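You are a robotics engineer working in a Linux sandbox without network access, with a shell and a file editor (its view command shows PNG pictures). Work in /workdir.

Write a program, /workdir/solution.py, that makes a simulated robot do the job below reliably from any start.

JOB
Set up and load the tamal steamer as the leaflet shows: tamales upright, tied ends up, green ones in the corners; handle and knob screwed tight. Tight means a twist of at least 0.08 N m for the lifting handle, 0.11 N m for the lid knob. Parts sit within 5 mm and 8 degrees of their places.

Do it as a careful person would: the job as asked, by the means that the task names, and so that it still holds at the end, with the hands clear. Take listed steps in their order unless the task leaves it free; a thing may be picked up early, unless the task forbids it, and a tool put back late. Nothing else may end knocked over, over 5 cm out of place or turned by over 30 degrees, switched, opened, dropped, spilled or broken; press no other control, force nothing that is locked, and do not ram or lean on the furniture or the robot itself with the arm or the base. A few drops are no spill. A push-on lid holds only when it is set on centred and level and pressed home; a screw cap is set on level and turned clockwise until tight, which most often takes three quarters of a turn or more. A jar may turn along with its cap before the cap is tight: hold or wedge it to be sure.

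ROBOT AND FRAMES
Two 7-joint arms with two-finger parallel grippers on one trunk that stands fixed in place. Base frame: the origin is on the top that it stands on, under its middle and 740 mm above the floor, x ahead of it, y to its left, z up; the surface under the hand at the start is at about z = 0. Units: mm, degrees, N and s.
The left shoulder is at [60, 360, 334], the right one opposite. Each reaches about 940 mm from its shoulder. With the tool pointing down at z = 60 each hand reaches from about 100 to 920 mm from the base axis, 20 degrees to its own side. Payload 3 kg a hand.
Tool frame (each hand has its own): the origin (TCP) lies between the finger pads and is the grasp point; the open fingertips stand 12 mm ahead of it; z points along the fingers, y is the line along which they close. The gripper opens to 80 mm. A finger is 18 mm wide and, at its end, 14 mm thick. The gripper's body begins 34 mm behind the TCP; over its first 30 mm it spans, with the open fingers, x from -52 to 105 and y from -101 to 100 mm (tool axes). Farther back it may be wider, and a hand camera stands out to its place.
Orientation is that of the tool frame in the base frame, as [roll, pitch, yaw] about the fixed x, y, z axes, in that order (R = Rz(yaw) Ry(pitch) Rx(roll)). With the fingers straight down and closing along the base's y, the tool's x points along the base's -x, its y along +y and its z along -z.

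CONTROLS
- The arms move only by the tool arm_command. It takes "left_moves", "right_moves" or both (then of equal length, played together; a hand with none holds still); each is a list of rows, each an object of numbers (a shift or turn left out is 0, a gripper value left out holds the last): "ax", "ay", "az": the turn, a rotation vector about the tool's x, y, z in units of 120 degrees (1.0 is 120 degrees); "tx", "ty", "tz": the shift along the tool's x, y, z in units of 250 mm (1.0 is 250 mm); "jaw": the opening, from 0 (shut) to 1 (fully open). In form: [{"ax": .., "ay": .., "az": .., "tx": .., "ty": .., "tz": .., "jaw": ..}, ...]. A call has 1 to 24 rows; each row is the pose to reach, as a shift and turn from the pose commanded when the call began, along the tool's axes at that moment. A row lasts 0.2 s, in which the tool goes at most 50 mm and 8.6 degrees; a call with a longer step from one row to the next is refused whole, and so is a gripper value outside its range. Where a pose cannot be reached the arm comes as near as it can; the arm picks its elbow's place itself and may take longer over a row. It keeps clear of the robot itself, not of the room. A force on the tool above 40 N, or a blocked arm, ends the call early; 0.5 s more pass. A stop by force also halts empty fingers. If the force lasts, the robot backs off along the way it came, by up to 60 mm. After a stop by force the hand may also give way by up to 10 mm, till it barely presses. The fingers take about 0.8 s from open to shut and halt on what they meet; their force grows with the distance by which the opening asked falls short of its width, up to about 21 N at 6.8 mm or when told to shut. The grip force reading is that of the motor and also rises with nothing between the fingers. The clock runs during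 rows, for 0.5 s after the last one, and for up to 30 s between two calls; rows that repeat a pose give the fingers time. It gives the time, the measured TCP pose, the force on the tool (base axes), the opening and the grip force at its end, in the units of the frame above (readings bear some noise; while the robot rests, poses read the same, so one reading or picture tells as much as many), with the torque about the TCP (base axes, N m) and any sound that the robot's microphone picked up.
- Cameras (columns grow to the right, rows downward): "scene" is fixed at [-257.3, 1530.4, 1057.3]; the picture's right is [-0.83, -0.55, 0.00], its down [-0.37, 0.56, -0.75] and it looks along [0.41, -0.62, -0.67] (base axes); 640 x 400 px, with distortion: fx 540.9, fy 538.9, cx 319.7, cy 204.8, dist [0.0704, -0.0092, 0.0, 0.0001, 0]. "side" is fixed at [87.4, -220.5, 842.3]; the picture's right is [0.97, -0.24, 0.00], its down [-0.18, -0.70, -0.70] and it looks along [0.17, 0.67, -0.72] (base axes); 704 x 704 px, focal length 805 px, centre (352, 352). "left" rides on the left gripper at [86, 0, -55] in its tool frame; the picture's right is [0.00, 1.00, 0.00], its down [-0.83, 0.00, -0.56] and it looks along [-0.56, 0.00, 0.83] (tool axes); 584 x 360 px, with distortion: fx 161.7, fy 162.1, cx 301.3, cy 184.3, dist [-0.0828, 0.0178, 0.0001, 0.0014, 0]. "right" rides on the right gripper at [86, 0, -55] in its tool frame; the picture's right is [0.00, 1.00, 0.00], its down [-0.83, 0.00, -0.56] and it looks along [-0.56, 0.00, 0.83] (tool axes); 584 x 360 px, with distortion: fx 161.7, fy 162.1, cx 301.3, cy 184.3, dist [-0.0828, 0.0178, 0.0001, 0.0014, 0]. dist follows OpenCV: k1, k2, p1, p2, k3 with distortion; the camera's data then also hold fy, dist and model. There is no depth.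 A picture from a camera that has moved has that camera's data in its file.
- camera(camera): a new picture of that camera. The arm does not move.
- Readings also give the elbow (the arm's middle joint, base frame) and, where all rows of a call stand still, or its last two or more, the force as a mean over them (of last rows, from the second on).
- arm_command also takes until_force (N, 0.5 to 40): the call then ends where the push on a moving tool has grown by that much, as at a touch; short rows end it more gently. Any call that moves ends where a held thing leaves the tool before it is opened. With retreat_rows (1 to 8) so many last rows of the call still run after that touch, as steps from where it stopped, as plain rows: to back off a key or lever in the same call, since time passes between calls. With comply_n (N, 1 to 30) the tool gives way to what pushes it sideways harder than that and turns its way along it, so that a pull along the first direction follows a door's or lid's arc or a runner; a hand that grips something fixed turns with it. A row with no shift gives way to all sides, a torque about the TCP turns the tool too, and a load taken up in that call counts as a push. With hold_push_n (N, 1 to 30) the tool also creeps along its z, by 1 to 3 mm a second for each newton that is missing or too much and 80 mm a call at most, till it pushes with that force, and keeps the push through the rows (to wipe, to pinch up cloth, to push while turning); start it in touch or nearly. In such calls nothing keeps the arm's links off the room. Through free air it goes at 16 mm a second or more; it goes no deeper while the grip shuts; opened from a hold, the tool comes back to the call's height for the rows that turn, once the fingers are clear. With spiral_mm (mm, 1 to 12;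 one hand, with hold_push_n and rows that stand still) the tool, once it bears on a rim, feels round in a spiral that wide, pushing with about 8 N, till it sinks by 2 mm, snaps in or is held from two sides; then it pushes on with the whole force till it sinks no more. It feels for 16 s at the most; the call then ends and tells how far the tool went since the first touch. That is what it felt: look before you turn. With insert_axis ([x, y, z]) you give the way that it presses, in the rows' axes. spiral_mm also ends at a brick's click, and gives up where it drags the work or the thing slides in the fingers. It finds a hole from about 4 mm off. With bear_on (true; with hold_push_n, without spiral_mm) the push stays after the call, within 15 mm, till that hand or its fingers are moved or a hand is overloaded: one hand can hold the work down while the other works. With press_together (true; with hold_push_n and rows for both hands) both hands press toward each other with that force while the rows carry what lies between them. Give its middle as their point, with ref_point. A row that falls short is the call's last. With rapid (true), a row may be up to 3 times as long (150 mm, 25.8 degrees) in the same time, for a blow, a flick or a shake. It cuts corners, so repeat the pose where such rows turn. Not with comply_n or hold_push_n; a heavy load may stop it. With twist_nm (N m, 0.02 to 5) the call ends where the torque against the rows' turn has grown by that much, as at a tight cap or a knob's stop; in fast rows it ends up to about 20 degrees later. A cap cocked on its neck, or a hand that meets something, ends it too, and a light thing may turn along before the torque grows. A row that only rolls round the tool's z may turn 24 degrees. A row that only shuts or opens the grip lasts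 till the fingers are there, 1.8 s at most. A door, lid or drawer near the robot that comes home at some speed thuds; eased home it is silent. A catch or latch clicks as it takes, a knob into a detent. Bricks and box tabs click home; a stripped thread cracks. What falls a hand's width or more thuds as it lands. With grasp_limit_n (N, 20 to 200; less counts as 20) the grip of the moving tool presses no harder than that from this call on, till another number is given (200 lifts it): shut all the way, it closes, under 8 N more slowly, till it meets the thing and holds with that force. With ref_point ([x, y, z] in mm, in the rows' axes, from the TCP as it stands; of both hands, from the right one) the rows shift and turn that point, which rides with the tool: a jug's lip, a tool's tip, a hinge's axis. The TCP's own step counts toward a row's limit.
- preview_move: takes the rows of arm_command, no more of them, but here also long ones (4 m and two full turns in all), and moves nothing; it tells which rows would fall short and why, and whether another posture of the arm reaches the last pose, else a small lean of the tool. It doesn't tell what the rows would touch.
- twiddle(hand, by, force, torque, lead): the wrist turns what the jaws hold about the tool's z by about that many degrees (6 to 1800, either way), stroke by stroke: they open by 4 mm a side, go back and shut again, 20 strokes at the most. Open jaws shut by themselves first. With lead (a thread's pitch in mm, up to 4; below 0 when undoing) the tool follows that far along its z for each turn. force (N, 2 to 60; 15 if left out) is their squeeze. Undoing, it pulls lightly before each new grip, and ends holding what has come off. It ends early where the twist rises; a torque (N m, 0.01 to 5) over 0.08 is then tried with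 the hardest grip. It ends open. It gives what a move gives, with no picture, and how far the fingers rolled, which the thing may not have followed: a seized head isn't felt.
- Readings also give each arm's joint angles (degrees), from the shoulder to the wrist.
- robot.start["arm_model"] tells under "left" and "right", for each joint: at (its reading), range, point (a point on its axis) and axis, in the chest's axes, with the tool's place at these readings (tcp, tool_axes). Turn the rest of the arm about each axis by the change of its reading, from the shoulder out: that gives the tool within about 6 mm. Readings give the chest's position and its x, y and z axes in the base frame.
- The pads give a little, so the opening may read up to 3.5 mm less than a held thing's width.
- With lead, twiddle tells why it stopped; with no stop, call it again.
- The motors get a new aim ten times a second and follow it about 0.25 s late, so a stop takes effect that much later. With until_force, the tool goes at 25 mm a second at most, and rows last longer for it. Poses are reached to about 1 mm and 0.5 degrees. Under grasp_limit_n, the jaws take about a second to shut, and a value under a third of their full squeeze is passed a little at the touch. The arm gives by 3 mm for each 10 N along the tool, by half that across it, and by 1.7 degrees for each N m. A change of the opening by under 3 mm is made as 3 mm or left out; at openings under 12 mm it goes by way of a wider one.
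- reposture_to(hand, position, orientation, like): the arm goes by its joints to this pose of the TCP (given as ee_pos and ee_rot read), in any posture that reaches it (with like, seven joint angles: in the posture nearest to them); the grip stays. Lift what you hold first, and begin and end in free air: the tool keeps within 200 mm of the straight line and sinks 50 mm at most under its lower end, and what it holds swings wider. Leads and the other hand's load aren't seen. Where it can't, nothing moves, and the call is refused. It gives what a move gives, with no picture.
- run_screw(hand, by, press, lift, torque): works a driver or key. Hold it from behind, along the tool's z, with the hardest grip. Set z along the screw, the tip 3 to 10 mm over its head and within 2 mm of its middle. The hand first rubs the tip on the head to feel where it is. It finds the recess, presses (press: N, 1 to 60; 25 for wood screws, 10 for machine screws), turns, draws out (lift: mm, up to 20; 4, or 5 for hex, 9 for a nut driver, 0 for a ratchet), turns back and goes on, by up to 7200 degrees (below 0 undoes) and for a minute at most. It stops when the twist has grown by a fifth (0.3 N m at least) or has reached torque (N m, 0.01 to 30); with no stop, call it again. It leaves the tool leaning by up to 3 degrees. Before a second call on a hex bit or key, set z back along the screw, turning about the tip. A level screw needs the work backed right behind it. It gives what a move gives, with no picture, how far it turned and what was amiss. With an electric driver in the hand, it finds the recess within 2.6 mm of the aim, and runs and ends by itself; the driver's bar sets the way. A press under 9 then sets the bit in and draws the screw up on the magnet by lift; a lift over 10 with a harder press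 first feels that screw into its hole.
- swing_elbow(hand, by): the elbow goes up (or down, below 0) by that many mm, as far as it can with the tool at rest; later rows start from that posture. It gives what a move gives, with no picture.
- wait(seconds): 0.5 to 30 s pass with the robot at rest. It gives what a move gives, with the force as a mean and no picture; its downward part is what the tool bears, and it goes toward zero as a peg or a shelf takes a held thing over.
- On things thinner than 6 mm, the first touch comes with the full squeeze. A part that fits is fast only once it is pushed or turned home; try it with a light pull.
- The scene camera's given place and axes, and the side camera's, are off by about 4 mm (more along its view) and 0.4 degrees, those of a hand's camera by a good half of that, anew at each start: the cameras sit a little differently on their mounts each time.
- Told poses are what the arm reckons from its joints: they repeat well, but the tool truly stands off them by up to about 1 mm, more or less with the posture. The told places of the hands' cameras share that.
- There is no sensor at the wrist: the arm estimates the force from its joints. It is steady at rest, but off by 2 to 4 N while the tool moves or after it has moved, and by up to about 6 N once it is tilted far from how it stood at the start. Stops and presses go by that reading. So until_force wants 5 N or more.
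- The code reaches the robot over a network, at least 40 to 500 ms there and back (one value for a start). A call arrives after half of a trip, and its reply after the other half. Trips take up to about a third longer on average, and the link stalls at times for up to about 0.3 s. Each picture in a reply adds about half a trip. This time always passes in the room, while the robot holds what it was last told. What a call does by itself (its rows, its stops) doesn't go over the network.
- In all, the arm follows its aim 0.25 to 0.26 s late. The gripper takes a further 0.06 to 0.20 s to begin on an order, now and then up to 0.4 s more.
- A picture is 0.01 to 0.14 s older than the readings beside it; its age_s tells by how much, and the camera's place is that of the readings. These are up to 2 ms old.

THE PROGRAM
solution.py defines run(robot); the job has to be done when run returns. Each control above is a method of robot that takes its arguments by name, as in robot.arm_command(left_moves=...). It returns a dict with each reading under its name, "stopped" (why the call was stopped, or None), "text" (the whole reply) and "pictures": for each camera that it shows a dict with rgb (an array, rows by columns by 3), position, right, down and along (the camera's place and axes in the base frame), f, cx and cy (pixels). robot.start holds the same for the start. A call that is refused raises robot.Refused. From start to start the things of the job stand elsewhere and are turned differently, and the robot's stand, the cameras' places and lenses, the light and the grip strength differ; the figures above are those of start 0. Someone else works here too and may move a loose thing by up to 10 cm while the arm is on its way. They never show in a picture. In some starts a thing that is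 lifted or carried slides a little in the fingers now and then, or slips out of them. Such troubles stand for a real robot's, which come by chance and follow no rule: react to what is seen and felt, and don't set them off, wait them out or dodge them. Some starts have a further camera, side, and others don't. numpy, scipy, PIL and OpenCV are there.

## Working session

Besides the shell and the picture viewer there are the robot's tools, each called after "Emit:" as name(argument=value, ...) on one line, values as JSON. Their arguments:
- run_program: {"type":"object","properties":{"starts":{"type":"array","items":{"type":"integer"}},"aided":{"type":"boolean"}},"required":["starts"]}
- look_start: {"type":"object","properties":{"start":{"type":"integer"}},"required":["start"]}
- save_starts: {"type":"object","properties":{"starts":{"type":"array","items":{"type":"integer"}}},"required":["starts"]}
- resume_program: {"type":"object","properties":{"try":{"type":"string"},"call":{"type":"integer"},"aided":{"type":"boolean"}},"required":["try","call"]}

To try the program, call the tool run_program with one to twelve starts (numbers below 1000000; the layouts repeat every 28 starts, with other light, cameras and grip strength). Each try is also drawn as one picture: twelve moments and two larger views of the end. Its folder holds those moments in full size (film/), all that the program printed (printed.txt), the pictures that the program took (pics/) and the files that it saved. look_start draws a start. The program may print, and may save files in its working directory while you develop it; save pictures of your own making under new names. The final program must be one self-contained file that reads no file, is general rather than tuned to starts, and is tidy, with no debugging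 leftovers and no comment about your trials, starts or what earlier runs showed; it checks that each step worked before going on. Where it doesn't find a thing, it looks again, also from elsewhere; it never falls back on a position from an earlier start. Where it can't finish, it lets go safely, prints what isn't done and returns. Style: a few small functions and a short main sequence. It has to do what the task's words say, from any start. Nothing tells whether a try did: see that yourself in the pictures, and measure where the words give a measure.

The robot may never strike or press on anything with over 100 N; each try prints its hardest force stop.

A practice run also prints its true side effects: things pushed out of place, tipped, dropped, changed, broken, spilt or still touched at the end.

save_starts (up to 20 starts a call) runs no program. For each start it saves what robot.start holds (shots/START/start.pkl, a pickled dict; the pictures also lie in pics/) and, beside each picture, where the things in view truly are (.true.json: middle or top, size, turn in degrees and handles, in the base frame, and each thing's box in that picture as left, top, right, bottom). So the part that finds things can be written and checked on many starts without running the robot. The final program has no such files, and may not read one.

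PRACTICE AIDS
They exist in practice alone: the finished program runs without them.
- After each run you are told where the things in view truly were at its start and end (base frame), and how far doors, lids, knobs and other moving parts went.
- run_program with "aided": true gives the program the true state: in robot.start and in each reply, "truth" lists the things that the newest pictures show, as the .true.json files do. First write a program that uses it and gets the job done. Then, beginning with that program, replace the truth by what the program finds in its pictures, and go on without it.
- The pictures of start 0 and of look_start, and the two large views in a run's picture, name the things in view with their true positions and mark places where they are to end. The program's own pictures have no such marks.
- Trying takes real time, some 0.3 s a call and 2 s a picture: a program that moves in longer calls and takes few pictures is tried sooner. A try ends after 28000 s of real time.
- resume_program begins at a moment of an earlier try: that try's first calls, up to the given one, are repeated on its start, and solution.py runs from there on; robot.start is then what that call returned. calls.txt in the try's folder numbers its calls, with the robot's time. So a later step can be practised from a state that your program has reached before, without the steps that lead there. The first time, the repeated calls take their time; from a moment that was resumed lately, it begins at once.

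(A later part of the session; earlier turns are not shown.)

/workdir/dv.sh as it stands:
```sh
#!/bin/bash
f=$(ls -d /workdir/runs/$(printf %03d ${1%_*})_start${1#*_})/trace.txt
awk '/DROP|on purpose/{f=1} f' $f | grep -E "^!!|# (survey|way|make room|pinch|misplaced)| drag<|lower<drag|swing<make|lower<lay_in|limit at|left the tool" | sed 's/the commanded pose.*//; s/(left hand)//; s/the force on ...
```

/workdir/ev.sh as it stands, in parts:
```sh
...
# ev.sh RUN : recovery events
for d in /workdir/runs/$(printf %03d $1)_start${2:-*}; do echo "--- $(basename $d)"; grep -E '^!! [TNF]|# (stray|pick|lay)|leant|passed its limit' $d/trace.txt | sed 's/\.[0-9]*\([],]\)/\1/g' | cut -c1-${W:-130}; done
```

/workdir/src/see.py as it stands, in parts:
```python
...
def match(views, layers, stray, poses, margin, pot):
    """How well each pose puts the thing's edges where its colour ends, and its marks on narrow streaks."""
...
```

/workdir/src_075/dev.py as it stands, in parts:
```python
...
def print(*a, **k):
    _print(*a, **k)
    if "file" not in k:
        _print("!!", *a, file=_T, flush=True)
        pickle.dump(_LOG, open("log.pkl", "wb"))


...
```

```bash
cd /workdir; sed -n 95,125p runs/077_start3/calls.txt | cut -c1-200; awk '/DROP 0/{f=1} f' runs/077_start3/trace.txt | head -70 | cut -c1-170
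```

```text
95 150.4 s camera
96 155.3 s arm_command
97 156.1 s arm_command
98 157.6 s arm_command
99 158.8 s arm_command
100 160.1 s arm_command
101 161.3 s arm_command
102 162.2 s arm_command
103 163.2 s arm_command
104 164.5 s arm_command
105 165.7 s arm_command
106 166.9 s arm_command
107 171.4 s arm_command
108 172.4 s arm_command
109 173.2 s arm_command
110 174.2 s arm_command
111 177.4 s arm_command
112 177.4 s camera
113 181.3 s arm_command
114 181.4 s camera
115 183.3 s arm_command
116 183.4 s camera
117 186.3 s arm_command
118 187.5 s arm_command
119 189.0 s arm_command
120 190.4 s arm_command
121 191.7 s arm_command
122 192.7 s arm_command
123 194.0 s arm_command
124 195.3 s arm_command
125 196.6 s arm_command
!! DROP 0 [403. 444. 181.]
141 l _run<<module> n2 402.7,443.6,235.3 y60 l30 F 1.0,-0.9,-0.7 T -0.14 w 36.5 0.1 q -6,-12,-16,146,16,71,30
144 l travel<look_down n9 510.3,254.7,259.3 y-0 l34 F -0.7,0.8,-0.3 T -0.2 w 79.6 0.0 q 10,11,0,114,6,89,8
   look 21
147 l travel<close_in n6 440.0,446.8,139.9 y0 l30 F 0.3,-0.9,1.1 T -0.04 w 79.6 0.1 q -1,9,-10,137,-4,64,-8
   look 22
   # close [404.49, 441.61, 49.0, -90.0, -90.0, 0.0]
148 l travel<close_in n1 445.2,441.7,140.2 y0 l30 F 0.2,0.6,-0.2 T -0.05 w 79.6 0.1 q 0,10,-10,136,-4,64,-8
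   look 23
   # close [404.34, 442.38, 49.0, -90.0, -90.0, 0.0]
150 l survey<take_upright_tamal n2 444.7,370.8,140.2 y0 l30 F -0.4,1.2,-0.7 T -0.13 w 79.6 0.2 q 4,8,-5,138,0,64,-1
   look 24
   # survey [400.38, 441.57, 56.32, -90.0, -90.0, 0.0]
   # way (np.float64(-90.0), 30) 4
155 l travel<pinch n12 400.4,441.5,139.5 y-90 l30 F 0.0,-0.7,0.9 T -0.12 w 36.9 0.1 q 1,-8,-7,162,-58,38,-46
156 l travel<pinch n1 400.3,441.6,124.1 y-90 l30 F 0.7,1.1,0.0 T 0.06 w 36.9 0.1 q 0,-5,-8,162,-60,35,-43
158 l lower<reach_round n5 400.3,441.8,98.9 y-90 l30 F 0.7,1.9,1.8 T -0.01 w 36.9 0.0 q 0,1,-8,160,-66,33,-37
159 l jaws<pinch n1 400.3,442.0,98.9 y-90 l30 F 0.5,1.6,0.6 T -0.04 w 24.0 0.1 q 0,1,-8,160,-66,32,-37
   # pinch 23.85 24.0 0.1
160 l jaws<pinch n1 400.3,442.0,98.9 y-90 l30 F 0.6,1.7,0.7 T -0.02 w 26.9 0.1 q 0,1,-8,160,-66,32,-37
161 l jaws<pinch n1 400.3,442.0,98.9 y-90 l30 F 0.3,1.6,0.8 T -0.03 w 20.9 5.7 q 0,1,-8,160,-66,32,-37
   # pinch 21.71 20.9 5.7
162 l jaws<pinch n1 400.3,442.0,98.9 y-90 l30 F 0.5,1.6,0.7 T -0.02 w 24.9 0.3 q 0,1,-8,160,-66,32,-37
163 l jaws<pinch n1 400.3,442.0,98.8 y-90 l30 F 0.3,1.7,0.9 T -0.03 w 21.1 4.9 q 0,1,-8,160,-66,32,-37
   # pinch 20.27 21.1 4.9
164 l jaws<pinch n1 400.3,441.9,98.8 y-90 l30 F 0.5,1.6,0.8 T -0.04 w 24.1 0.2 q 0,1,-8,160,-66,32,-37
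166 l jaws<pinch n1 400.2,441.9,98.8 y-90 l30 F 0.2,1.5,0.8 T -0.02 w 20.0 11.9 q 0,1,-8,160,-66,33,-37
   # pinch 18.73 20.0 11.9
167 l _run<<module> n3 399.7,441.6,190.8 y-90 l30 F 0.0,0.5,0.0 T -0.16 w 20.0 11.6 q 6,-19,-11,163,-50,46,-55
171 l _run<<module> n20 385.4,373.2,189.2 y60 l30 F 0.0,0.0,-1.1 T -0.04 w 20.0 11.6 q -1,-12,-12,155,22,61,32
172 l _run<<module> n2 368.5,417.0,190.2 y60 l30 F 0.1,-1.2,-0.6 T -0.21 w 20.0 11.7 q -5,-13,-16,155,17,63,29
173 l _run<<module> n1 371.0,408.8,193.1 y60 l30 F 0.0,0.1,-0.6 T -0.22 w 36.0 0.0 q -4,-14,-15,155,18,63,30
!! DROP 1 [371. 409. 193.]
174 l _run<<module> n2 371.2,408.5,234.8 y60 l30 F 0.6,0.7,-2.2 T -0.07 w 36.0 0.1 q -5,-20,-14,153,16,69,34
177 l travel<look_down n9 520.1,268.1,276.3 y0 l34 F -0.1,0.0,-0.9 T -0.18 w 80.0 0.1 q 11,11,-2,111,5,92,8
   look 25
181 l travel<close_in n5 445.3,370.7,140.3 y-0 l30 F -0.2,-0.8,0.6 T -0.11 w 80.0 0.0 q 5,8,-6,137,0,64,-2
   look 26
   # close [408.18, 368.45, 24.0, -4.18, 0.0, 0.0]
183 l survey<take_upright_tamal n2 445.4,299.9,140.0 y-0 l30 F 0.4,0.2,-1.0 T -0.2 w 80.0 0.1 q 9,9,-2,137,4,64,4
   look 27
   # survey [407.88, 368.42, 30.03, -4.16, 1.91, 0.0]
   # way (np.float64(-4.162377010951872), 30) 6
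186 l travel<pinch n2 448.6,365.8,139.4 y-4 l30 F 0.3,-1.2,0.4 T -0.13 w 56.2 0.0 q 6,9,-6,136,-1,64,-3
188 l travel<pinch n3 449.1,365.4,56.0 y-4 l30 F 0.7,-1.6,0.0 T -0.27 w 38.2 0.1 q 8,21,-7,136,1,53,-4
189 l lower<reach_round n5 449.4,365.6,31.5 y-4 l30 F 0.5,-0.1,1.4 T -0.07 w 38.2 0.1 q 7,25,-7,135,1,50,-5
190 l jaws<pinch n1 449.4,365.4,31.5 y-4 l30 F -0.8,0.2,0.6 T -0.06 w 24.2 0.0 q 7,25,-7,135,1,50,-5
   # pinch 23.85 24.2 0.0
192 l jaws<pinch n1 449.4,365.4,31.4 y-4 l30 F -0.8,0.2,0.5 T -0.05 w 27.2 0.1 q 7,25,-7,135,1,50,-5
193 l jaws<pinch n1 449.4,365.4,31.4 y-4 l30 F -0.8,0.2,0.6 T -0.05 w 22.2 0.1 q 7,25,-7,135,1,50,-5
   # pinch 21.7 22.2 0.1
194 l jaws<pinch n1 449.4,365.4,31.4 y-4 l30 F -0.8,0.2,0.6 T -0.06 w 25.2 0.1 q 7,25,-7,135,1,50,-5
195 l jaws<pinch n1 449.4,365.4,31.3 y-4 l30 F -0.8,0.0,0.6 T -0.04 w 20.7 5.8 q 7,25,-7,135,1,50,-5
   # pinch 19.56 20.7 5.8
197 l jaws<pinch n1 449.4,365.4,31.3 y-4 l30 F -0.8,0.2,0.6 T -0.06 w 23.6 0.0 q 7,25,-7,135,1,50,-5
198 l jaws<pinch n1 449.5,365.4,31.3 y-4 l30 F -1.0,0.1,0.7 T -0.05 w 19.8 12.7 q 7,25,-7,135,1,50,-5
   # pinch 18.13 19.8 12.7
199 l take_upright_tamal<_run n6 448.6,364.9,118.1 y-4 l30 F -0.2,-0.6,-0.9 T -0.31 w 19.6 12.1 q 8,12,-7,137,-1,61,-4
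202 l stand_up<take_upright_tamal n12 524.8,74.6,118.1 y-90 l30 F -1.1,1.5,0.3 T -0.06 w 19.6 12.2 q 29,28,10,113,-31,63,-32
205 l stand_up<take_upright_tamal n8 525.0,75.3,118.8 y-90 l-30 F 0.8,-1.0,-0.5 T -0.18 w 19.6 12.0 q -22,28,50,136,27,15,-93
   look 28
206 l stand_up<take_upright_tamal n4 524.9,74.9,118.7 y-90 l-56 F -1.0,-0.3,-0.6 T -0.06 w 19.6 12.2 q -48,54,69,137,35,11,-119
   # plumb -56.0
207 l stand_up<take_upright_tamal n1 524.7,75.3,100.0 y-90 l-56 F -0.7,-1.8,0.0 T 0.08 w 19.6 11.7 q -46,57,67,136,34,10,-120
209 l lower<stand_up n6 525.4,75.1,90.8 y-90 l-56 F 1.0,-0.8,1.4 T -0.03 w 19.6 12.7 q -45,58,66,135,34,10,-121 stopped in row 6 (left hand): the force on the tool change
210 l lower<stand_up n2 525.2,75.0,90.8 y-90 l-56 F -0.3,-1.3,0.5 T 0.03 w 19.6 12.0 q -45,58,66,135,34,10,-121 stopped in row 2 (left hand): the force on the tool change
211 l jaws<release n1 525.2,75.0,90.8 y-90 l-56 F -0.4,-1.5,0.0 T 0.05 w 39.6 0.1 q -45,58,66,135,34,10,-121
212 l stand_up<take_upright_tamal n2 524.9,74.7,140.1 y-90 l-56 F -0.1,-0.4,-0.9 T -0.14 w 39.6 0.1 q -49,52,72,138,35,12,-116
217 l travel<close_in n17 505.0,76.1,139.8 y-0 l30 F 0.7,-0.2,0.5 T -0.12 w 79.6 0.0 q 35,27,-7,110,17,72,18
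   look 29
```

```bash
cd /workdir; wc -l runs/077_start3/calls.txt; awk '/DROP 1/{f=1} f' runs/077_start3/trace.txt | sed -n '33,150p' | grep -vE "^   look|# close" | sed 's/ T [-0-9.]*//; s/ q [-0-9,]*//' | cut -c1-150
```

```text
168 runs/077_start3/calls.txt
209 l lower<stand_up n6 525.4,75.1,90.8 y-90 l-56 F 1.0,-0.8,1.4 w 19.6 12.7 stopped in row 6 (left hand): the force on the tool changed by as much as
210 l lower<stand_up n2 525.2,75.0,90.8 y-90 l-56 F -0.3,-1.3,0.5 w 19.6 12.0 stopped in row 2 (left hand): the force on the tool changed by as much a
211 l jaws<release n1 525.2,75.0,90.8 y-90 l-56 F -0.4,-1.5,0.0 w 39.6 0.1
212 l stand_up<take_upright_tamal n2 524.9,74.7,140.1 y-90 l-56 F -0.1,-0.4,-0.9 w 39.6 0.1
217 l travel<close_in n17 505.0,76.1,139.8 y-0 l30 F 0.7,-0.2,0.5 w 79.6 0.0
219 l travel<close_in n2 545.9,78.9,139.0 y-0 l30 F -0.6,-0.8,0.3 w 79.6 0.0
220 l survey<take_upright_tamal n2 546.2,8.1,140.0 y0 l30 F 0.8,-0.1,-0.1 w 79.6 0.0
   # survey [525.77, 77.18, 49.62, -90.0, -90.0, 0.0]
   # way (np.float64(-90.0), 30) 1
224 l travel<pinch n12 525.2,77.4,140.2 y-90 l30 F 0.6,-0.7,-0.5 w 37.7 0.1
225 l travel<pinch n1 525.8,77.4,118.1 y-90 l30 F -0.2,0.5,1.2 w 37.7 0.2
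227 l lower<reach_round n5 525.5,77.1,92.7 y-90 l30 F -0.3,0.7,0.4 w 37.7 0.0
228 l jaws<pinch n1 525.7,76.9,92.4 y-90 l30 F 0.1,0.9,0.8 w 23.6 0.1
   # pinch 23.85 23.6 0.1
229 l jaws<pinch n1 525.7,76.9,92.4 y-90 l30 F 0.0,0.8,0.7 w 27.7 0.0
230 l jaws<pinch n1 525.7,76.8,92.4 y-90 l30 F 0.2,1.0,0.7 w 22.7 0.3
   # pinch 21.71 22.7 0.3
232 l jaws<pinch n1 525.7,76.9,92.3 y-90 l30 F 0.0,0.9,0.7 w 25.7 0.0
233 l jaws<pinch n1 525.7,76.7,92.6 y-90 l30 F 0.0,0.9,-0.1 w 15.9 22.8 stopped in row 1 (left hand): the held thing left the tool; the commanded pose
!! Trouble it slipped out of the fingers 
234 l jaws<release n1 525.8,76.7,92.4 y-90 l30 F -0.1,1.4,0.3 w 25.9 0.1
235 l recover<_run n4 525.6,77.5,234.9 y-90 l30 F -0.6,1.6,0.8 w 25.9 0.0
238 l travel<look_down n12 527.9,263.9,273.4 y0 l34 F -0.7,-0.8,-1.0 w 80.0 0.0
242 l travel<close_in n8 323.4,451.7,139.7 y0 l30 F 0.0,0.0,0.4 w 80.0 0.1
244 l survey<take_upright_tamal n2 323.8,381.5,140.3 y0 l30 F 0.8,0.1,-0.5 w 80.0 0.0
   # survey [284.58, 455.41, 15.52, 160.9, 0.33, 0.0]
   # way None 2
   # make room [-0.02, -13.02, 0.0, 38.0] 209.89
   # make room [8.03, 10.25, 0.0, -38.0] 257.74
   # make room [-8.03, -10.25, -0.0, -38.0] 258.76
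   # make room [0.02, 13.02, -0.0, 38.0] 327.02
!! Trouble the hand has no room at the tamal 
248 l jaws<release n1 324.0,381.8,140.4 y0 l30 F 0.8,0.1,-0.5 w 80.0 0.1
249 l recover<_run n3 324.5,381.5,235.7 y0 l30 F -0.7,-0.5,-0.4 w 80.0 0.0
251 l travel<look_down n6 518.1,265.4,274.3 y-0 l34 F -0.8,0.2,-0.1 w 80.0 0.2
256 l travel<close_in n8 325.5,451.1,139.7 y0 l30 F 1.9,-0.8,-1.3 w 80.0 0.0
258 l survey<take_upright_tamal n2 325.9,380.4,139.8 y-0 l30 F -0.1,-0.9,-0.3 w 80.0 0.2
   # survey [284.77, 454.87, 18.45, 161.09, -0.51, 0.0]
   # way None 2
   # make room [0.02, -13.02, 0.0, 38.0] 216.17
   # make room [8.0, 10.27, 0.0, -38.0] 251.45
   # make room [-8.0, -10.27, -0.0, -38.0] 265.05
   # make room [-0.02, 13.02, -0.0, 38.0] 320.75
!! Trouble the hand has no room at the tamal 
262 l jaws<release n1 326.1,380.9,139.9 y-0 l30 F -0.1,-0.9,-0.2 w 80.0 0.1
263 l recover<_run n3 325.6,381.4,235.4 y-0 l30 F 0.2,-1.3,-0.3 w 80.0 0.0
!! FAILED 2
```

```bash
cd /workdir; for s in 24 27 10; do echo "--- $s"; grep -B3 -A1 "left the tool" runs/077_start$s/trace.txt | sed 's/ T [-0-9.]*//; s/ q [-0-9,]*//' | cut -c1-150; done; echo; grep -h "jaws<pinch" runs/0[67]*_start*/trace.txt | awk '{for(i=1;i<=NF;i++) if($i=="w") print $(i+1), $(i+2)}' | awk '$2>15' | sort -n | awk '{printf "%s/%s ", $1, $2} END{print NR}' | cut -c1-1500
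```

```text
--- 24
321 l jaws<pinch n1 437.6,330.8,31.4 y-16 l30 F -2.2,-0.6,0.2 w 22.7 0.0
   # pinch 23.15 22.7 0.0
322 l jaws<pinch n1 437.6,330.8,31.3 y-16 l30 F -2.1,-0.5,0.1 w 26.6 0.1
324 l jaws<pinch n1 437.7,330.7,31.3 y-16 l30 F -2.0,-0.5,0.3 w 17.6 16.9 stopped in row 1 (left hand): the held thing left the tool; the commanded po
!! Trouble it slipped out of the fingers 
--
348 l jaws<pinch n1 436.8,328.7,33.5 y-17 l30 F -4.1,-1.6,1.2 w 23.8 0.1
349 l jaws<pinch n1 436.8,328.7,33.5 y-17 l30 F -4.0,-1.7,1.2 w 17.6 9.2
   # pinch 17.49 17.6 9.2
350 l take_upright_tamal<_run n6 437.2,328.5,36.8 y-17 l30 F -3.9,-1.3,0.1 w 14.8 21.7 stopped in row 1 (left hand): the held thing left the tool; the
!! Trouble it slipped out of the fingers 
--- 27
--- 10

15.4/16.6 15.9/22.8 17.6/16.9 19.4/15.1 19.4/15.3 19.7/15.4 19.7/15.9 19.7/17.0 19.9/16.5 19.9/18.6 20.0/18.5 20.1/15.2 20.1/15.3 20.1/17.1 20.2/15.5 20.2/15.6 20.2/15.9 20.2/15.9 20.2/16.2 20.2/16.3 20.2/16.3 20.2/16.3 20.2/16.9 20.3/16.2 20.4/15.1 20.4/15.5 20.4/15.6 20.4/15.9 20.4/16.2 20.5/15.1 20.5/17.2 20.5/17.2 20.5/17.3 20.5/18.4 20.6/15.9 20.8/20.0 20.9/19.2 21.0/17.9 21.1/17.0 21.1/17.5 21.1/18.1 21.1/18.2 21.1/18.3 21.1/18.3 21.1/19.0 21.1/19.2 21.1/19.6 21.1/19.9 21.1/20.6 21.1/20.7 21.1/20.9 21.2/15.9 21.2/16.0 21.2/16.9 21.2/17.4 21.2/17.4 21.2/17.6 21.2/17.6 21.2/17.6 21.2/17.7 21.2/17.9 21.2/18.0 21.2/18.0 21.2/18.1 21.2/18.7 21.2/19.0 21.2/19.2 21.2/19.3 21.2/19.5 21.3/16.0 21.3/16.9 21.3/16.9 21.3/17.2 21.3/17.2 21.3/17.3 21.3/17.4 21.3/17.6 21.3/17.6 21.3/17.7 21.3/17.7 21.3/17.8 21.3/18.1 21.3/18.4 21.3/18.4 21.3/18.5 21.3/18.7 21.3/19.2 21.3/19.8 21.3/19.9 21.3/19.9 21.3/19.9 21.3/20.0 21.3/20.3 21.4/16.5 21.4/16.5 21.4/17.6 21.4/17.8 21.4/18.1 21.4/18.2 21.4/18.2 21.4/18.3 21.4/18.3 21.4/18.8 21.4/19.3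 21.4/19.6 21.4/19.8 21.4/19.8 21.4/20.0 21.4/20.4 21.5/19.9 21.6/16.3 21.6/16.4 21.6/16.6 21.6/16.9 21.6/17.4 21.6/17.6 21.6/17.6 21.6/17.7 21.6/17.8 21.6/18.0 21.6/18.1 21.6/18.1 21.6/18.1 21.6/18.1 21.6/18.2 21.6/18.3 21.6/18.3 21.6/18.3 21.6/18.4 21.6/18.4 21.6/18.4 21.6/18.5 21.6/18.5 21.6/18.6 21.6/18.7 21.6/18.8 21.6/19.0 21.6/19.0 21.6/19.1 21.6/19.1 21.6/19.3 21.6/19.4 21.6/19.4 21.6/19.6 21.6/19.7 21.6/20.3 21.6/21.4 21.7/16.3 21.7/16.8 21.7/17.2 
```

```bash
cd /workdir; grep -n -A22 "^def pinch" src_075/job.py; grep -n "jaws<pinch" runs/075_start139/trace.txt | sed 's/ T [-0-9.]*//; s/ q [-0-9,]*//' | cut -c1-170
```

```text
519:def pinch(arm, pose, yaw, lean, colour):
520-    """Takes a tamal by its tuft. A banana leaf bears only about half of the grip's force, so its width is felt out."""
521-    arm.travel(tuft(pose) + 25 * UP, yaw, lean, jaw=38, above=140)
522-    arm.reach_round(tuft(pose), slack=8)
523-    squeeze, width = max(2.15, 72 / arm.strength), 20 if colour is green else 16
524-    for _ in range(3):
525-        opening, width = width - squeeze, arm.jaws(width - squeeze, limit=20)
526-        note("pinch", opening, width, arm.read("grip_force"))
527-        if opening + 0.6 < width < 25 and arm.read("grip_force") > 6:
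528-            return arm.hold()
529-        arm.jaws(28)
530-    raise Trouble("the grip missed")
531-
532-
533-def stand_up(arm, site, pose, colour):
534-    """Stands the tamal in the fingers on the bare spot. After an awkward grip it is only laid where the first one lay."""
535-    arm.move(at(arm.goal, 118), step=15)
536-    if arm.lean < 25 or abs(wrap(arm.yaw - pose[3])) > 90:
537-        arm.move(at(site.lane, 118), wrap(arm.yaw - pose[3] + site.lane[3], -100))
538-        arm.lower(at(tuft(site.lane), 33), step=8)
539-    else:
540-        arm.move(at(site.spot, 118), -90)
541-        arm.move(lean=-30)
259:428 l jaws<pinch n1 379.4,172.9,31.8 y0 l30 F -0.7,-0.5,-1.2 w 19.9 9.8
285:464 l jaws<pinch n1 528.8,91.4,91.9 y-90 l30 F 1.3,-1.8,-1.1 w 20.4 10.4
314:508 l jaws<pinch n1 384.5,234.2,31.3 y-5 l30 F -0.8,-1.2,-3.1 w 20.2 9.6
340:545 l jaws<pinch n1 533.5,89.4,91.1 y-90 l30 F -0.3,0.0,-1.4 w 20.2 9.9
372:590 l jaws<pinch n1 358.3,243.9,37.8 y-179 l-0 F 1.1,-1.3,-1.8 w 17.3 1.5
374:592 l jaws<pinch n1 358.3,243.9,37.7 y-179 l-0 F 0.9,-1.1,-2.0 w 28.3 0.0
375:593 l jaws<pinch n1 358.3,243.9,37.7 y-179 l-0 F 1.0,-0.9,-1.9 w 16.3 8.3
395:625 l jaws<pinch n1 373.5,168.9,39.9 y3 l30 F 0.4,-0.9,-2.7 w 15.4 16.6
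397:627 l jaws<pinch n1 373.5,168.9,39.9 y3 l30 F 0.3,-1.2,-2.8 w 28.1 0.1
398:628 l jaws<pinch n1 373.5,168.9,39.9 y3 l30 F 0.3,-1.0,-2.7 w 14.4 7.8
432:688 l jaws<pinch n1 372.5,166.3,39.7 y3 l30 F 0.2,-0.4,-2.5 w 16.3 0.0
434:690 l jaws<pinch n1 372.5,166.3,39.6 y3 l30 F 0.1,-0.5,-2.5 w 28.3 0.0
435:691 l jaws<pinch n1 372.6,166.3,39.6 y3 l30 F 0.3,-0.3,-2.4 w 14.6 4.5
437:693 l jaws<pinch n1 372.6,166.3,39.6 y3 l30 F 0.1,-0.5,-2.5 w 27.6 0.1
438:694 l jaws<pinch n1 372.7,166.3,39.6 y3 l30 F 0.3,-0.5,-2.4 w 13.9 10.5
464:732 l jaws<pinch n1 527.0,97.1,91.6 y-90 l30 F -1.2,-1.5,-2.3 w 17.0 0.0
466:733 l jaws<pinch n1 527.0,97.1,91.5 y-90 l30 F -1.1,-1.5,-2.4 w 28.1 0.0
467:734 l jaws<pinch n1 527.0,97.2,91.5 y-90 l30 F -1.1,-1.6,-2.5 w 14.9 5.4
469:736 l jaws<pinch n1 527.0,97.2,91.4 y-90 l30 F -1.1,-1.5,-2.5 w 28.1 0.0
470:737 l jaws<pinch n1 527.0,97.2,91.4 y-90 l30 F -1.3,-1.6,-2.1 w 14.6 10.3
499:782 l jaws<pinch n1 390.0,309.1,31.5 y-2 l30 F -0.6,0.4,-2.4 w 20.2 9.7
525:819 l jaws<pinch n1 528.2,91.7,91.1 y-90 l30 F -0.1,1.1,-4.3 w 20.4 10.2
554:866 l jaws<pinch n1 394.2,370.8,31.5 y-7 l35 F -1.6,-1.6,-2.7 w 19.9 10.1
580:903 l jaws<pinch n1 527.2,90.9,91.5 y-90 l30 F 0.1,-2.0,-0.7 w 20.4 10.8
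609:948 l jaws<pinch n1 243.5,169.7,31.5 y-9 l30 F 1.4,-1.4,-0.8 w 21.1 19.2
635:985 l jaws<pinch n1 525.4,96.9,91.4 y-90 l30 F 1.5,-2.1,-0.7 w 22.1 20.0
664:1030 l jaws<pinch n1 250.7,248.1,31.4 y-3 l30 F -0.2,1.1,-1.2 w 21.1 19.6
690:1068 l jaws<pinch n1 525.5,98.1,91.5 y-90 l30 F 0.1,-0.4,-3.6 w 22.1 19.3
718:1116 l jaws<pinch n1 254.9,313.0,30.9 y-6 l30 F -0.7,-2.0,-1.9 w 21.4 18.2
744:1154 l jaws<pinch n1 525.3,96.7,90.7 y-90 l30 F 1.8,1.3,-1.5 w 21.8 19.7
794:1227 l jaws<pinch n1 242.9,354.1,31.1 y-42 l40 F 1.0,0.6,-3.1 w 21.4 18.8
820:1264 l jaws<pinch n1 524.5,91.1,91.4 y-90 l30 F -0.5,-1.8,-3.8 w 22.1 20.0
```

```bash
cd /workdir; cat > /tmp/q.py <<'E'
import glob,re,numpy as np,collections
rows=[]
for f in sorted(glob.glob('runs/0[5-7]*_start*/trace.txt')):
    if f.startswith('runs/077'): continue
    col=None
    for l in open(f):
        if l.startswith('=='): col='green' if 'green' in l else 'corn' if 'corn' in l else None
        m=re.match(r'\s+# pinch ([\d.]+) ([\d.]+) ([\d.]+)',l)
        if m: rows.append((f[5:18],col,*map(float,m.groups())))
g=[r for r in rows if r[1]=='green']
print(len(g))
by=collections.defaultdict(list)
for r in g: by[round(r[2]*2)/2].append(r)
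for k in sorted(by):
    a=np.array([r[3:] for r in by[k]]); print(k,len(a),'w',np.percentile(a[:,0],[0,5,50,95,100]).round(1),'F',np.percentile(a[:,1],[0,5,50,95,100]).round(1))
print([r for r in g if r[3]<19.2 or r[4]<7.5 or r[4]>14.5])
c=[r for r in rows if r[1]=='corn' and (r[3]<20)]
print(c)
E
python3 /tmp/q.py
```

```text
554
9.5 1 w [10.1 10.1 10.1 10.1 10.1] F [0. 0. 0. 0. 0.]
11.0 2 w [11.1 11.1 11.1 11.2 11.2] F [0.1 0.1 0.1 0.1 0.1]
11.5 2 w [13.9 13.9 14.2 14.6 14.6] F [10.3 10.3 10.4 10.5 10.5]
12.0 2 w [10.7 10.9 12.6 14.2 14.4] F [0.  0.4 3.9 7.4 7.8]
12.5 1 w [12.9 12.9 12.9 12.9 12.9] F [0.1 0.1 0.1 0.1 0.1]
13.0 5 w [12.5 12.6 13.  15.4 15.6] F [0.  0.  0.  3.6 4.5]
13.5 3 w [12.6 12.6 12.9 14.7 14.9] F [0.1 0.1 0.2 4.9 5.4]
14.0 3 w [13.7 13.8 14.3 16.1 16.3] F [0.  0.  0.  7.5 8.3]
15.0 3 w [14.6 14.7 15.5 15.6 15.6] F [0.  0.  0.  0.1 0.1]
15.5 3 w [15.1 15.2 15.6 15.6 15.6] F [0.1 0.1 0.1 0.2 0.2]
16.0 1 w [14.8 14.8 14.8 14.8 14.8] F [0. 0. 0. 0. 0.]
16.5 66 w [15.4 17.1 20.2 20.7 20.8] F [ 0.   3.1 10.6 13.3 16.6]
17.0 100 w [16.8 19.5 20.2 20.6 20.7] F [ 0.1  8.6 11.9 15.6 16.2]
17.5 188 w [17.3 19.1 20.1 20.5 27.8] F [ 0.   9.3 12.4 17.1 20.8]
18.0 170 w [17.7 19.3 20.2 20.6 20.7] F [ 0.1  9.3 12.4 15.6 16.9]
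23.5 1 w [26.4 26.4 26.4 26.4 26.4] F [9.5 9.5 9.5 9.5 9.5]
24.0 1 w [26.1 26.1 26.1 26.1 26.1] F [8.5 8.5 8.5 8.5 8.5]
25.5 2 w [27.5 27.5 27.6 27.8 27.8] F [8.9 8.9 9.2 9.6 9.6]
[('059_start100/', 'green', 17.43, 19.4, 7.3), ('059_start102/', 'green', 16.81, 17.2, 0.1), ('059_start102/', 'green', 14.01, 14.3, 0.0), ('059_start102/', 'green', 11.11, 11.1, 0.1), ('059_start103/', 'green', 17.7, 20.0, 20.4), ('059_start103/', 'green', 17.7, 19.7, 16.4), ('059_start103/', 'green', 17.7, 18.0, 0.0), ('059_start103/', 'green', 15.7, 15.1, 0.1), ('059_start103/', 'green', 12.8, 12.8, 0.0), ('059_start103/', 'green', 17.7, 19.7, 15.5), ('059_start103/', 'green', 17.7, 20.3, 20.8), ('059_start103/', 'green', 17.7, 20.3, 16.3), ('059_start103/', 'green', 17.7, 20.0, 19.4), ('059_start103/', 'green', 17.7, 19.7, 17.3), ('059_start106/', 'green', 16.81, 19.1, 11.6), ('059_start107/', 'green', 17.11, 20.1, 15.1), ('059_start107/', 'green', 17.11, 20.1, 15.7), ('059_start107/', 'green', 17.11, 20.1, 15.6), ('059_start107/', 'green', 17.11, 20.1, 15.2), ('059_start107/', 'green', 17.11, 20.1, 16.1), ('059_start107/', 'green', 17.11, 20.1, 15.3), ('059_start108/', 'green', 17.51, 20.5, 15.4), ('059_start108/', 'green', 17.51, 20.5, 15.3), ('059_start111/', 'green', 17.7, 17.5, 0.1), ('059_start111/', 'green', 15.2, 15.5, 0.0), ('059_start111/', 'green', 13.2, 12.5, 0.0), ('063_start10/t', 'green', 17.7, 27.8, 17.8), ('063_start10/t', 'green', 17.7, 25.8, 17.9), ('063_start13/t', 'green', 17.7, 19.7, 15.0), ('063_start13/t', 'green', 17.7, 19.7, 14.9), ('063_start13/t', 'green', 17.7, 19.4, 14.6), ('063_start2/tr', 'green', 17.7, 17.3, 0.0), ('063_start2/tr', 'green', 15.0, 15.6, 0.0), ('063_start2/tr', 'green', 13.3, 12.6, 0.1), ('063_start3/tr', 'green', 17.7, 19.1, 11.8), ('063_start3/tr',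 'green', 17.7, 19.6, 14.9), ('063_start3/tr', 'green', 17.7, 19.1, 10.6), ('063_start3/tr', 'green', 17.7, 19.0, 11.2), ('063_start3/tr', 'green', 16.7, 18.8, 14.0), ('063_start3/tr', 'green', 17.7, 19.0, 10.4), ('063_start3/tr', 'green', 16.7, 18.6, 13.1), ('063_start3/tr', 'green', 17.7, 18.8, 8.5), ('063_start3/tr', 'green', 16.5, 18.3, 12.7), ('063_start3/tr', 'green', 17.7, 19.0, 12.1), ('063_start3/tr', 'green', 16.7, 18.7, 13.8), ('063_start6/tr', 'green', 17.7, 19.7, 17.0), ('063_start6/tr', 'green', 17.7, 19.7, 14.6), ('063_start6/tr', 'green', 17.7, 20.2, 16.1), ('063_start6/tr', 'green', 17.7, 19.7, 15.9), ('068_start112/', 'green', 17.81, 20.5, 14.7), ('068_start115/', 'green', 17.23, 16.8, 0.1), ('068_start115/', 'green', 14.03, 13.7, 0.0), ('068_start115/', 'green', 10.93, 11.2, 0.1), ('068_start116/', 'green', 17.43, 20.1, 17.1), ('068_start116/', 'green', 17.43, 20.5, 17.3), ('068_start116/', 'green', 17.43, 20.5, 17.2), ('068_start116/', 'green', 17.43, 20.1, 15.2), ('068_start116/', 'green', 17.43, 20.5, 17.2), ('068_start117/', 'green', 17.85, 20.1, 15.3), ('068_start117/', 'green', 17.85, 20.4, 15.6), ('068_start117/', 'green', 17.85, 20.2, 16.9), ('068_start117/', 'green', 17.85, 20.4, 15.1), ('068_start120/', 'green', 17.85, 20.2, 14.9), ('068_start120/', 'green', 17.85, 20.2, 15.6), ('068_start120/', 'green', 17.85, 20.2, 15.9), ('068_start120/', 'green', 17.85, 20.2, 15.9), ('068_start122/', 'green', 17.85, 19.8, 14.9), ('068_start122/', 'green', 17.85, 19.8, 15.0), ('068_start123/', 'green', 17.85, 20.0, 14.7), ('070_start127/', 'green', 17.71, 20.2, 16.3), ('070_start127/', 'green', 17.71, 20.2, 16.3), ('070_start128/', 'green', 17.85, 20.5, 15.1), ('070_start129/', 'green', 17.85, 20.1, 14.6), ('070_start129/', 'green', 17.85, 19.7, 15.4), ('070_start133/',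 'green', 16.56, 16.2, 0.1), ('070_start133/', 'green', 12.76, 13.0, 0.1), ('070_start133/', 'green', 9.56, 10.1, 0.0), ('070_start135/', 'green', 17.2, 20.6, 15.9), ('070_start135/', 'green', 17.2, 19.6, 14.8), ('070_start135/', 'green', 17.2, 20.2, 15.5), ('070_start135/', 'green', 17.2, 20.4, 15.5), ('070_start135/', 'green', 17.2, 19.9, 14.8), ('070_start135/', 'green', 17.2, 20.4, 15.9), ('072_start135/', 'green', 17.2, 19.8, 14.7), ('072_start135/', 'green', 17.2, 19.8, 15.0), ('073_start135/', 'green', 17.2, 20.4, 16.2), ('074_start1/tr', 'green', 17.25, 17.7, 0.1), ('074_start1/tr', 'green', 14.95, 14.6, 0.1), ('074_start1/tr', 'green', 11.85, 10.7, 0.0), ('074_start2/tr', 'green', 17.85, 17.7, 0.1), ('074_start2/tr', 'green', 15.55, 15.6, 0.1), ('074_start2/tr', 'green', 13.45, 12.9, 0.2), ('074_start3/tr', 'green', 17.85, 17.9, 0.1), ('074_start3/tr', 'green', 15.75, 14.8, 0.0), ('074_start3/tr', 'green', 12.65, 12.9, 0.1), ('074_start3/tr', 'green', 17.85, 19.0, 13.0), ('074_start3/tr', 'green', 17.85, 19.0, 9.1), ('074_start3/tr', 'green', 17.85, 19.1, 10.5), ('074_start3/tr', 'green', 17.85, 19.0, 10.5), ('074_start4/tr', 'green', 17.85, 20.3, 16.2), ('074_start6/tr', 'green', 17.85, 19.7, 15.0), ('074_start6/tr', 'green', 17.85, 19.9, 16.5), ('074_start6/tr', 'green', 17.85, 20.2, 16.3), ('074_start6/tr', 'green', 17.85, 19.4, 15.3), ('074_start6/tr', 'green', 17.85, 19.9, 15.0), ('074_start6/tr', 'green', 17.85, 19.7, 16.9), ('075_start137/', 'green', 17.82, 20.1, 14.6), ('075_start137/', 'green', 17.82, 19.8, 14.8), ('075_start138/', 'green', 17.58, 17.7, 0.0), ('075_start138/', 'green', 15.28, 15.6, 0.2), ('075_start138/', 'green', 13.18, 15.6, 0.0), ('075_start139/', 'green', 16.7, 17.3, 1.5), ('075_start139/', 'green', 14.0, 16.3, 8.3), ('075_start139/',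 'green', 16.7, 15.4, 16.6), ('075_start139/', 'green', 12.1, 14.4, 7.8), ('075_start139/', 'green', 16.7, 16.3, 0.0), ('075_start139/', 'green', 13.0, 14.6, 4.5), ('075_start139/', 'green', 11.3, 13.9, 10.5), ('075_start139/', 'green', 16.7, 17.0, 0.0), ('075_start139/', 'green', 13.7, 14.9, 5.4), ('075_start139/', 'green', 11.6, 14.6, 10.3), ('075_start142/', 'green', 17.85, 20.2, 16.2)]
[('059_start108/', 'corn', 13.51, 13.5, 0.1), ('059_start108/', 'corn', 11.01, 13.5, 0.1), ('059_start108/', 'corn', 13.51, 14.0, 0.1), ('059_start108/', 'corn', 11.51, 12.0, 0.0), ('059_start108/', 'corn', 9.51, 9.8, 0.0), ('059_start108/', 'corn', 13.51, 13.5, 0.1), ('059_start108/', 'corn', 11.01, 10.5, 0.0), ('059_start108/', 'corn', 8.01, 7.0, 0.0), ('059_start108/', 'corn', 13.51, 13.8, 0.1), ('059_start108/', 'corn', 11.31, 11.5, 0.0), ('059_start108/', 'corn', 9.01, 9.0, 0.0), ('059_start108/', 'corn', 13.51, 13.0, 0.1), ('059_start108/', 'corn', 10.51, 10.0, 0.1), ('059_start108/', 'corn', 7.51, 8.0, 0.1), ('059_start108/', 'corn', 13.51, 14.0, 0.1), ('059_start108/', 'corn', 11.51, 11.0, 0.1), ('059_start108/', 'corn', 8.51, 8.5, 0.1)]
```

```bash
cd /workdir; ./dv.sh 77_27 1 200 | grep -v pinch; echo ------; ./dv.sh 77_24 1 200 | grep -v "# pinch"
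```

```text
!! DROP 0 [391. 429. 182]
# survey [439, 454, 17, 31, 0, 0]
# way None 2
# make room [2, -12, 0, -38] 18.26
# make room [-10, 8, 0, 38] 18.26
# make room [-20, 20, 0, 0] 22.07
181 l lower<drag n15 446,458,45.8 y-28 l30 F 0,-0,-0.6 @ 12 : touch; 
182 l lower<drag n6 446,458,45.6 y-28 l30 F -0,0,-1.1 @ 2 : touch; 
188 l drag<make_room n24 428,477,44.6 y-28 l30 F 3,-1,6.7
189 l drag<make_room n1 425,479,50.5 y-28 l30 F -0,0,0.6
190 l drag<make_room n3 425,479,150.2 y-29 l30 F 0,-0,-0.4
# survey [422, 473, 15, 35, 1, 0]
# way None 2
# make room [10, -7, -0, 38] 18.26
# make room [-20, -20, 0, 0] 22.07
208 l lower<drag n15 417,468,42.5 y-54 l30 F -0,0,3.6 @ 13 : touch; 
209 l lower<drag n5 417,468,42.6 y-54 l30 F -0,0,1.3 @ 2 : touch; 
215 l drag<make_room n24 397,448,42.3 y-54 l30 F 0,0,2.2
216 l drag<make_room n1 397,449,49.6 y-54 l30 F -2,-1,-1.8
217 l drag<make_room n3 396,449,149.7 y-54 l30 F -2,-0,0.0
# survey [405, 456, 18, 34, -0, 0]
# way None 2
# make room [3, -12, 0, -38] 24.51
# make room [40, 20, 0, 0] 26.18
237 l lower<drag n15 379,437,42.2 y-70 l30 F -1,-2,4.2 @ 14 : touch; 
238 l lower<drag n4 379,437,42.2 y-70 l30 F -1,-1,1.8 @ 3 : the force on the tool passed its limit at 40 N (th
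244 l drag<make_room n24 419,457,41.3 y-70 l30 F -3,-2,6.4
245 l drag<make_room n1 418,458,46.7 y-70 l30 F -0,-1,-1.2
246 l drag<make_room n3 418,457,150.1 y-70 l30 F -2,-0,-0.5
# survey [448, 482, 16, 38, -0, 0]
# way None 1
# make room [4, -12, 0, -38] 18.26
# make room [10, -7, -0, 38] 30.76
# make room [20, -20, 0, 0] 40.82
266 l lower<drag n15 433,470,45.1 y-21 l30 F 0,-0,2.1 @ 12 : touch; 
267 l lower<drag n6 433,470,45.1 y-21 l30 F -0,-0,2.9 @ 2 : touch; 
272 l drag<make_room n24 452,450,32.6 y-21 l30 F -4,0,0.4
273 l drag<make_room n1 453,450,40.2 y-21 l30 F -2,-0,-0.5
275 l drag<make_room n3 452,450,150.0 y-22 l30 F -1,0,-1.3
# survey [443, 488, 16, 40, 2, 0]
# way None 1
# make room [4, -12, 0, -38] 24.51
# make room [-20, -40, 0, 0] 32.43
294 l lower<drag n15 421,467,42.1 y-49 l30 F 0,-0,3.3 @ 14 : the force on the tool passed its limit at 40 N (t
295 l lower<drag n4 421,467,41.9 y-49 l30 F 1,-0,-0.8 @ 3 : the force on the tool passed its limit at 40 N (th
296 l drag<make_room n24 422,466,42.0 y-49 l30 F 1,-0,4.1 @ 2 : the force on the tool passed its limit at 40 N
297 l drag<make_room n1 422,467,49.7 y-49 l30 F 1,0,0.8
299 l drag<make_room n3 421,467,150.7 y-49 l30 F -1,-2,-0.8
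# survey [443, 488, 16, 40, 1, 0]
# way None 1
# make room [4, -12, 0, -38] 24.51
# make room [20, -40, 0, 0] 32.43
316 l lower<drag n15 429,475,44.8 y-19 l30 F 0,-1,0.5 @ 12 : touch; 
317 l lower<drag n5 429,475,44.8 y-19 l30 F 0,-0,2.0 @ 2 : touch; 
323 l drag<make_room n24 449,436,26.3 y-19 l30 F -0,0,1.1
324 l drag<make_room n1 449,436,33.9 y-19 l30 F -0,-0,-1.3
325 l drag<make_room n3 448,436,149.8 y-19 l30 F -1,-0,-0.5
# survey [446, 479, 17, 41, -0, 0]
# way None 1
# make room [4, -12, 0, -38] 18.26
# make room [11, -6, -0, 38] 24.51
# make room [20, 20, 0, 0] 28.32
346 l lower<drag n15 422,458,49.8 y-49 l15 F -5,-1,5.4 @ 10 : touch; 
347 l lower<drag n7 422,458,49.6 y-49 l15 F -2,-1,-0.4 @ 2 : touch; 
352 l drag<make_room n24 442,477,47.9 y-49 l15 F -4,-3,5.4
353 l drag<make_room n1 442,477,53.9 y-49 l15 F -1,-1,0.3
355 l drag<make_room n3 442,478,150.4 y-49 l15 F -0,-0,-0.1
# survey [462, 500, 17, 46, 2, 0]
# way None 1
# make room [11, -5, -0, 38] 18.26
# make room [-20, -40, 0, 0] 26.18
372 l lower<drag n15 450,486,49.6 y-28 l30 F -1,-0,1.3 @ 11 : touch; 
374 l lower<drag n7 450,486,49.7 y-28 l30 F -1,-1,0.3 @ 2 : touch; 
379 l drag<make_room n24 430,447,48.5 y-28 l30 F 0,0,5.9
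380 l drag<make_room n1 430,447,53.8 y-28 l30 F -2,-1,-0.9
382 l drag<make_room n3 429,446,150.8 y-28 l30 F -0,-1,-2.6
# survey [442, 460, 19, 47, 1, 0]
# way None 2
# make room [6, -11, 0, -38] 18.26
# make room [-11, 5, 0, 38] 18.26
# make room [11, -5, -0, 38] 18.26
# make room [-6, 11, -0, -38] 37.01
# make room [20, -40, 0, 0] 44.93
401 l lower<drag n15 429,447,49.0 y-28 l15 F -0,-0,-0.1 @ 11 : touch; 
402 l lower<drag n6 429,447,48.7 y-28 l15 F -0,0,-1.1 @ 2 : touch; 
408 l drag<make_room n24 449,407,19.0 y-28 l15 F -0,-1,-0.6
409 l drag<make_room n1 449,407,26.7 y-28 l15 F 0,-0,-1.6
410 l drag<make_room n4 448,405,150.2 y-28 l15 F -0,-0,0.4
# survey [428, 471, 15, 44, 1, 0]
# way None 2
# make room [5, -11, 0, -38] 18.26
# make room [11, -5, -0, 38] 18.26
# make room [20, -40, 0, 0] 94.93
430 l lower<drag n15 415,458,45.1 y-30 l30 F -1,-1,1.9 @ 12 : touch; 
431 l lower<drag n6 415,458,44.9 y-30 l30 F -0,-1,2.3 @ 2 : touch; 
436 l drag<make_room n24 435,418,32.1 y-30 l30 F -2,0,1.2
437 l drag<make_room n1 435,418,40.4 y-30 l30 F -1,1,-0.6
439 l drag<make_room n3 435,418,150.1 y-30 l30 F -1,-0,-0.5
# survey [431, 459, 16, 45, 1, 0]
# way None 2
# make room [5, -11, 0, -38] 18.26
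# make room [11, -5, -0, 38] 24.51
# make room [40, 20, 0, 0] 44.93
456 l lower<drag n15 409,437,50.7 y-30 l30 F -0,-1,1.4 @ 10 : touch; 
457 l lower<drag n7 409,437,50.5 y-30 l30 F -0,-1,0.2 @ 2 : touch; 
463 l drag<make_room n24 449,458,47.3 y-30 l30 F -3,-1,5.8
464 l drag<make_room n1 449,457,54.2 y-30 l30 F -3,-0,-1.9
465 l drag<make_room n3 448,457,149.8 y-30 l30 F -0,-2,0.2
!! Trouble no tamal could be stood up 
# survey [352, 374, 29, -7, 1, 0]
# way ((-7), 35) 5
# survey [526, 92, 47, -90, -90, 0]
# way ((-89), 30) 0
!! DROP 1 [390. 420. 182]
# survey [395, 439, 46, -90, -90, 0]
# way ((-90), 30) 3
!! Trouble the grip missed 
# survey [467, 478, 19, 61, 0, 0]
# way None 1
# make room [12, -2, -0, 38] -69.24
# make room [8, -9, 0, -38] 62.01
# make room [-12, 2, 0, 38] 105.76
# make room [-8, 9, -0, -38] 105.76
!! Trouble the hand has no room at the tamal 
# survey [398, 434, 46, -90, -90, 0]
# way ((-90), 30) 3
!! Trouble the grip missed 
!! FAILED 2
------
!! DROP 0 [385. 429. 185]
# survey [371, 425, 49, -90, -90, 0]
# way ((0), 30) 4
!! DROP 1 [347. 426. 188]
# survey [290, 451, 18, 165, 0, 0]
# way None 2
# make room [100, -20, 0, 0] 120.5
217 l lower<drag n15 309,447,52.4 y-90 l30 F -0,-0,1.8 @ 10 : touch; 
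218 l lower<drag n8 309,447,52.5 y-90 l30 F -1,-1,1.9 @ 2 : touch; 
224 l drag<make_room n24 410,426,51.3 y-90 l30 F -1,-0,6.0
225 l drag<make_room n1 409,426,58.1 y-90 l30 F 0,0,0.5
226 l drag<make_room n3 409,426,149.7 y-90 l30 F -2,2,0.8
# survey [388, 428, 21, 165, -2, 0]
# way None 4
# make room [60, -20, 0, 0] 15.81
247 l lower<drag n15 398,425,47.0 y91 l-0 F -1,0,2.3 @ 13 : touch; 
248 l lower<drag n5 398,425,47.0 y91 l-0 F 0,-0,0.2 @ 2 : touch; 
254 l drag<make_room n24 457,406,46.0 y91 l-0 F -1,0,6.6
255 l drag<make_room n1 457,406,51.7 y91 l-0 F 0,0,-0.7
256 l drag<make_room n3 457,406,150.5 y91 l-0 F -1,0,-1.5
# survey [447, 408, 21, 164, -0, 0]
# way None 3
# make room [7, 10, 0, -38] 3.26
279 l swing<make_room n13 472,427,33.3 y-98 l30 F -1,0,1.0
280 l swing<make_room n1 469,421,33.0 y-98 l30 F -1,1,1.2
281 l swing<make_room n3 468,422,143.6 y-98 l30 F -1,2,-0.8
# survey [471, 450, 20, -182, 1, 0]
# way ((-17), 45) 1
!! Trouble the fingers met something 
# survey [398, 341, 28, -15, 2, 0]
# way ((-15), 30) 5
324 l jaws<pinch n1 437,330,31.3 y-16 l30 F -2,-0,0.3 @ 1 : the held thing left the tool; 
!! Trouble it slipped out of the fingers 
# survey [397, 341, 30, -16, -1, 0]
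# way ((-16), 30) 5
350 l take_upright_tamal<_run n6 437,328,36.8 y-17 l30 F -3,-1,0.1 @ 1 : the held thing left the tool; 
!! Trouble it slipped out of the fingers 
!! FAILED 2
```

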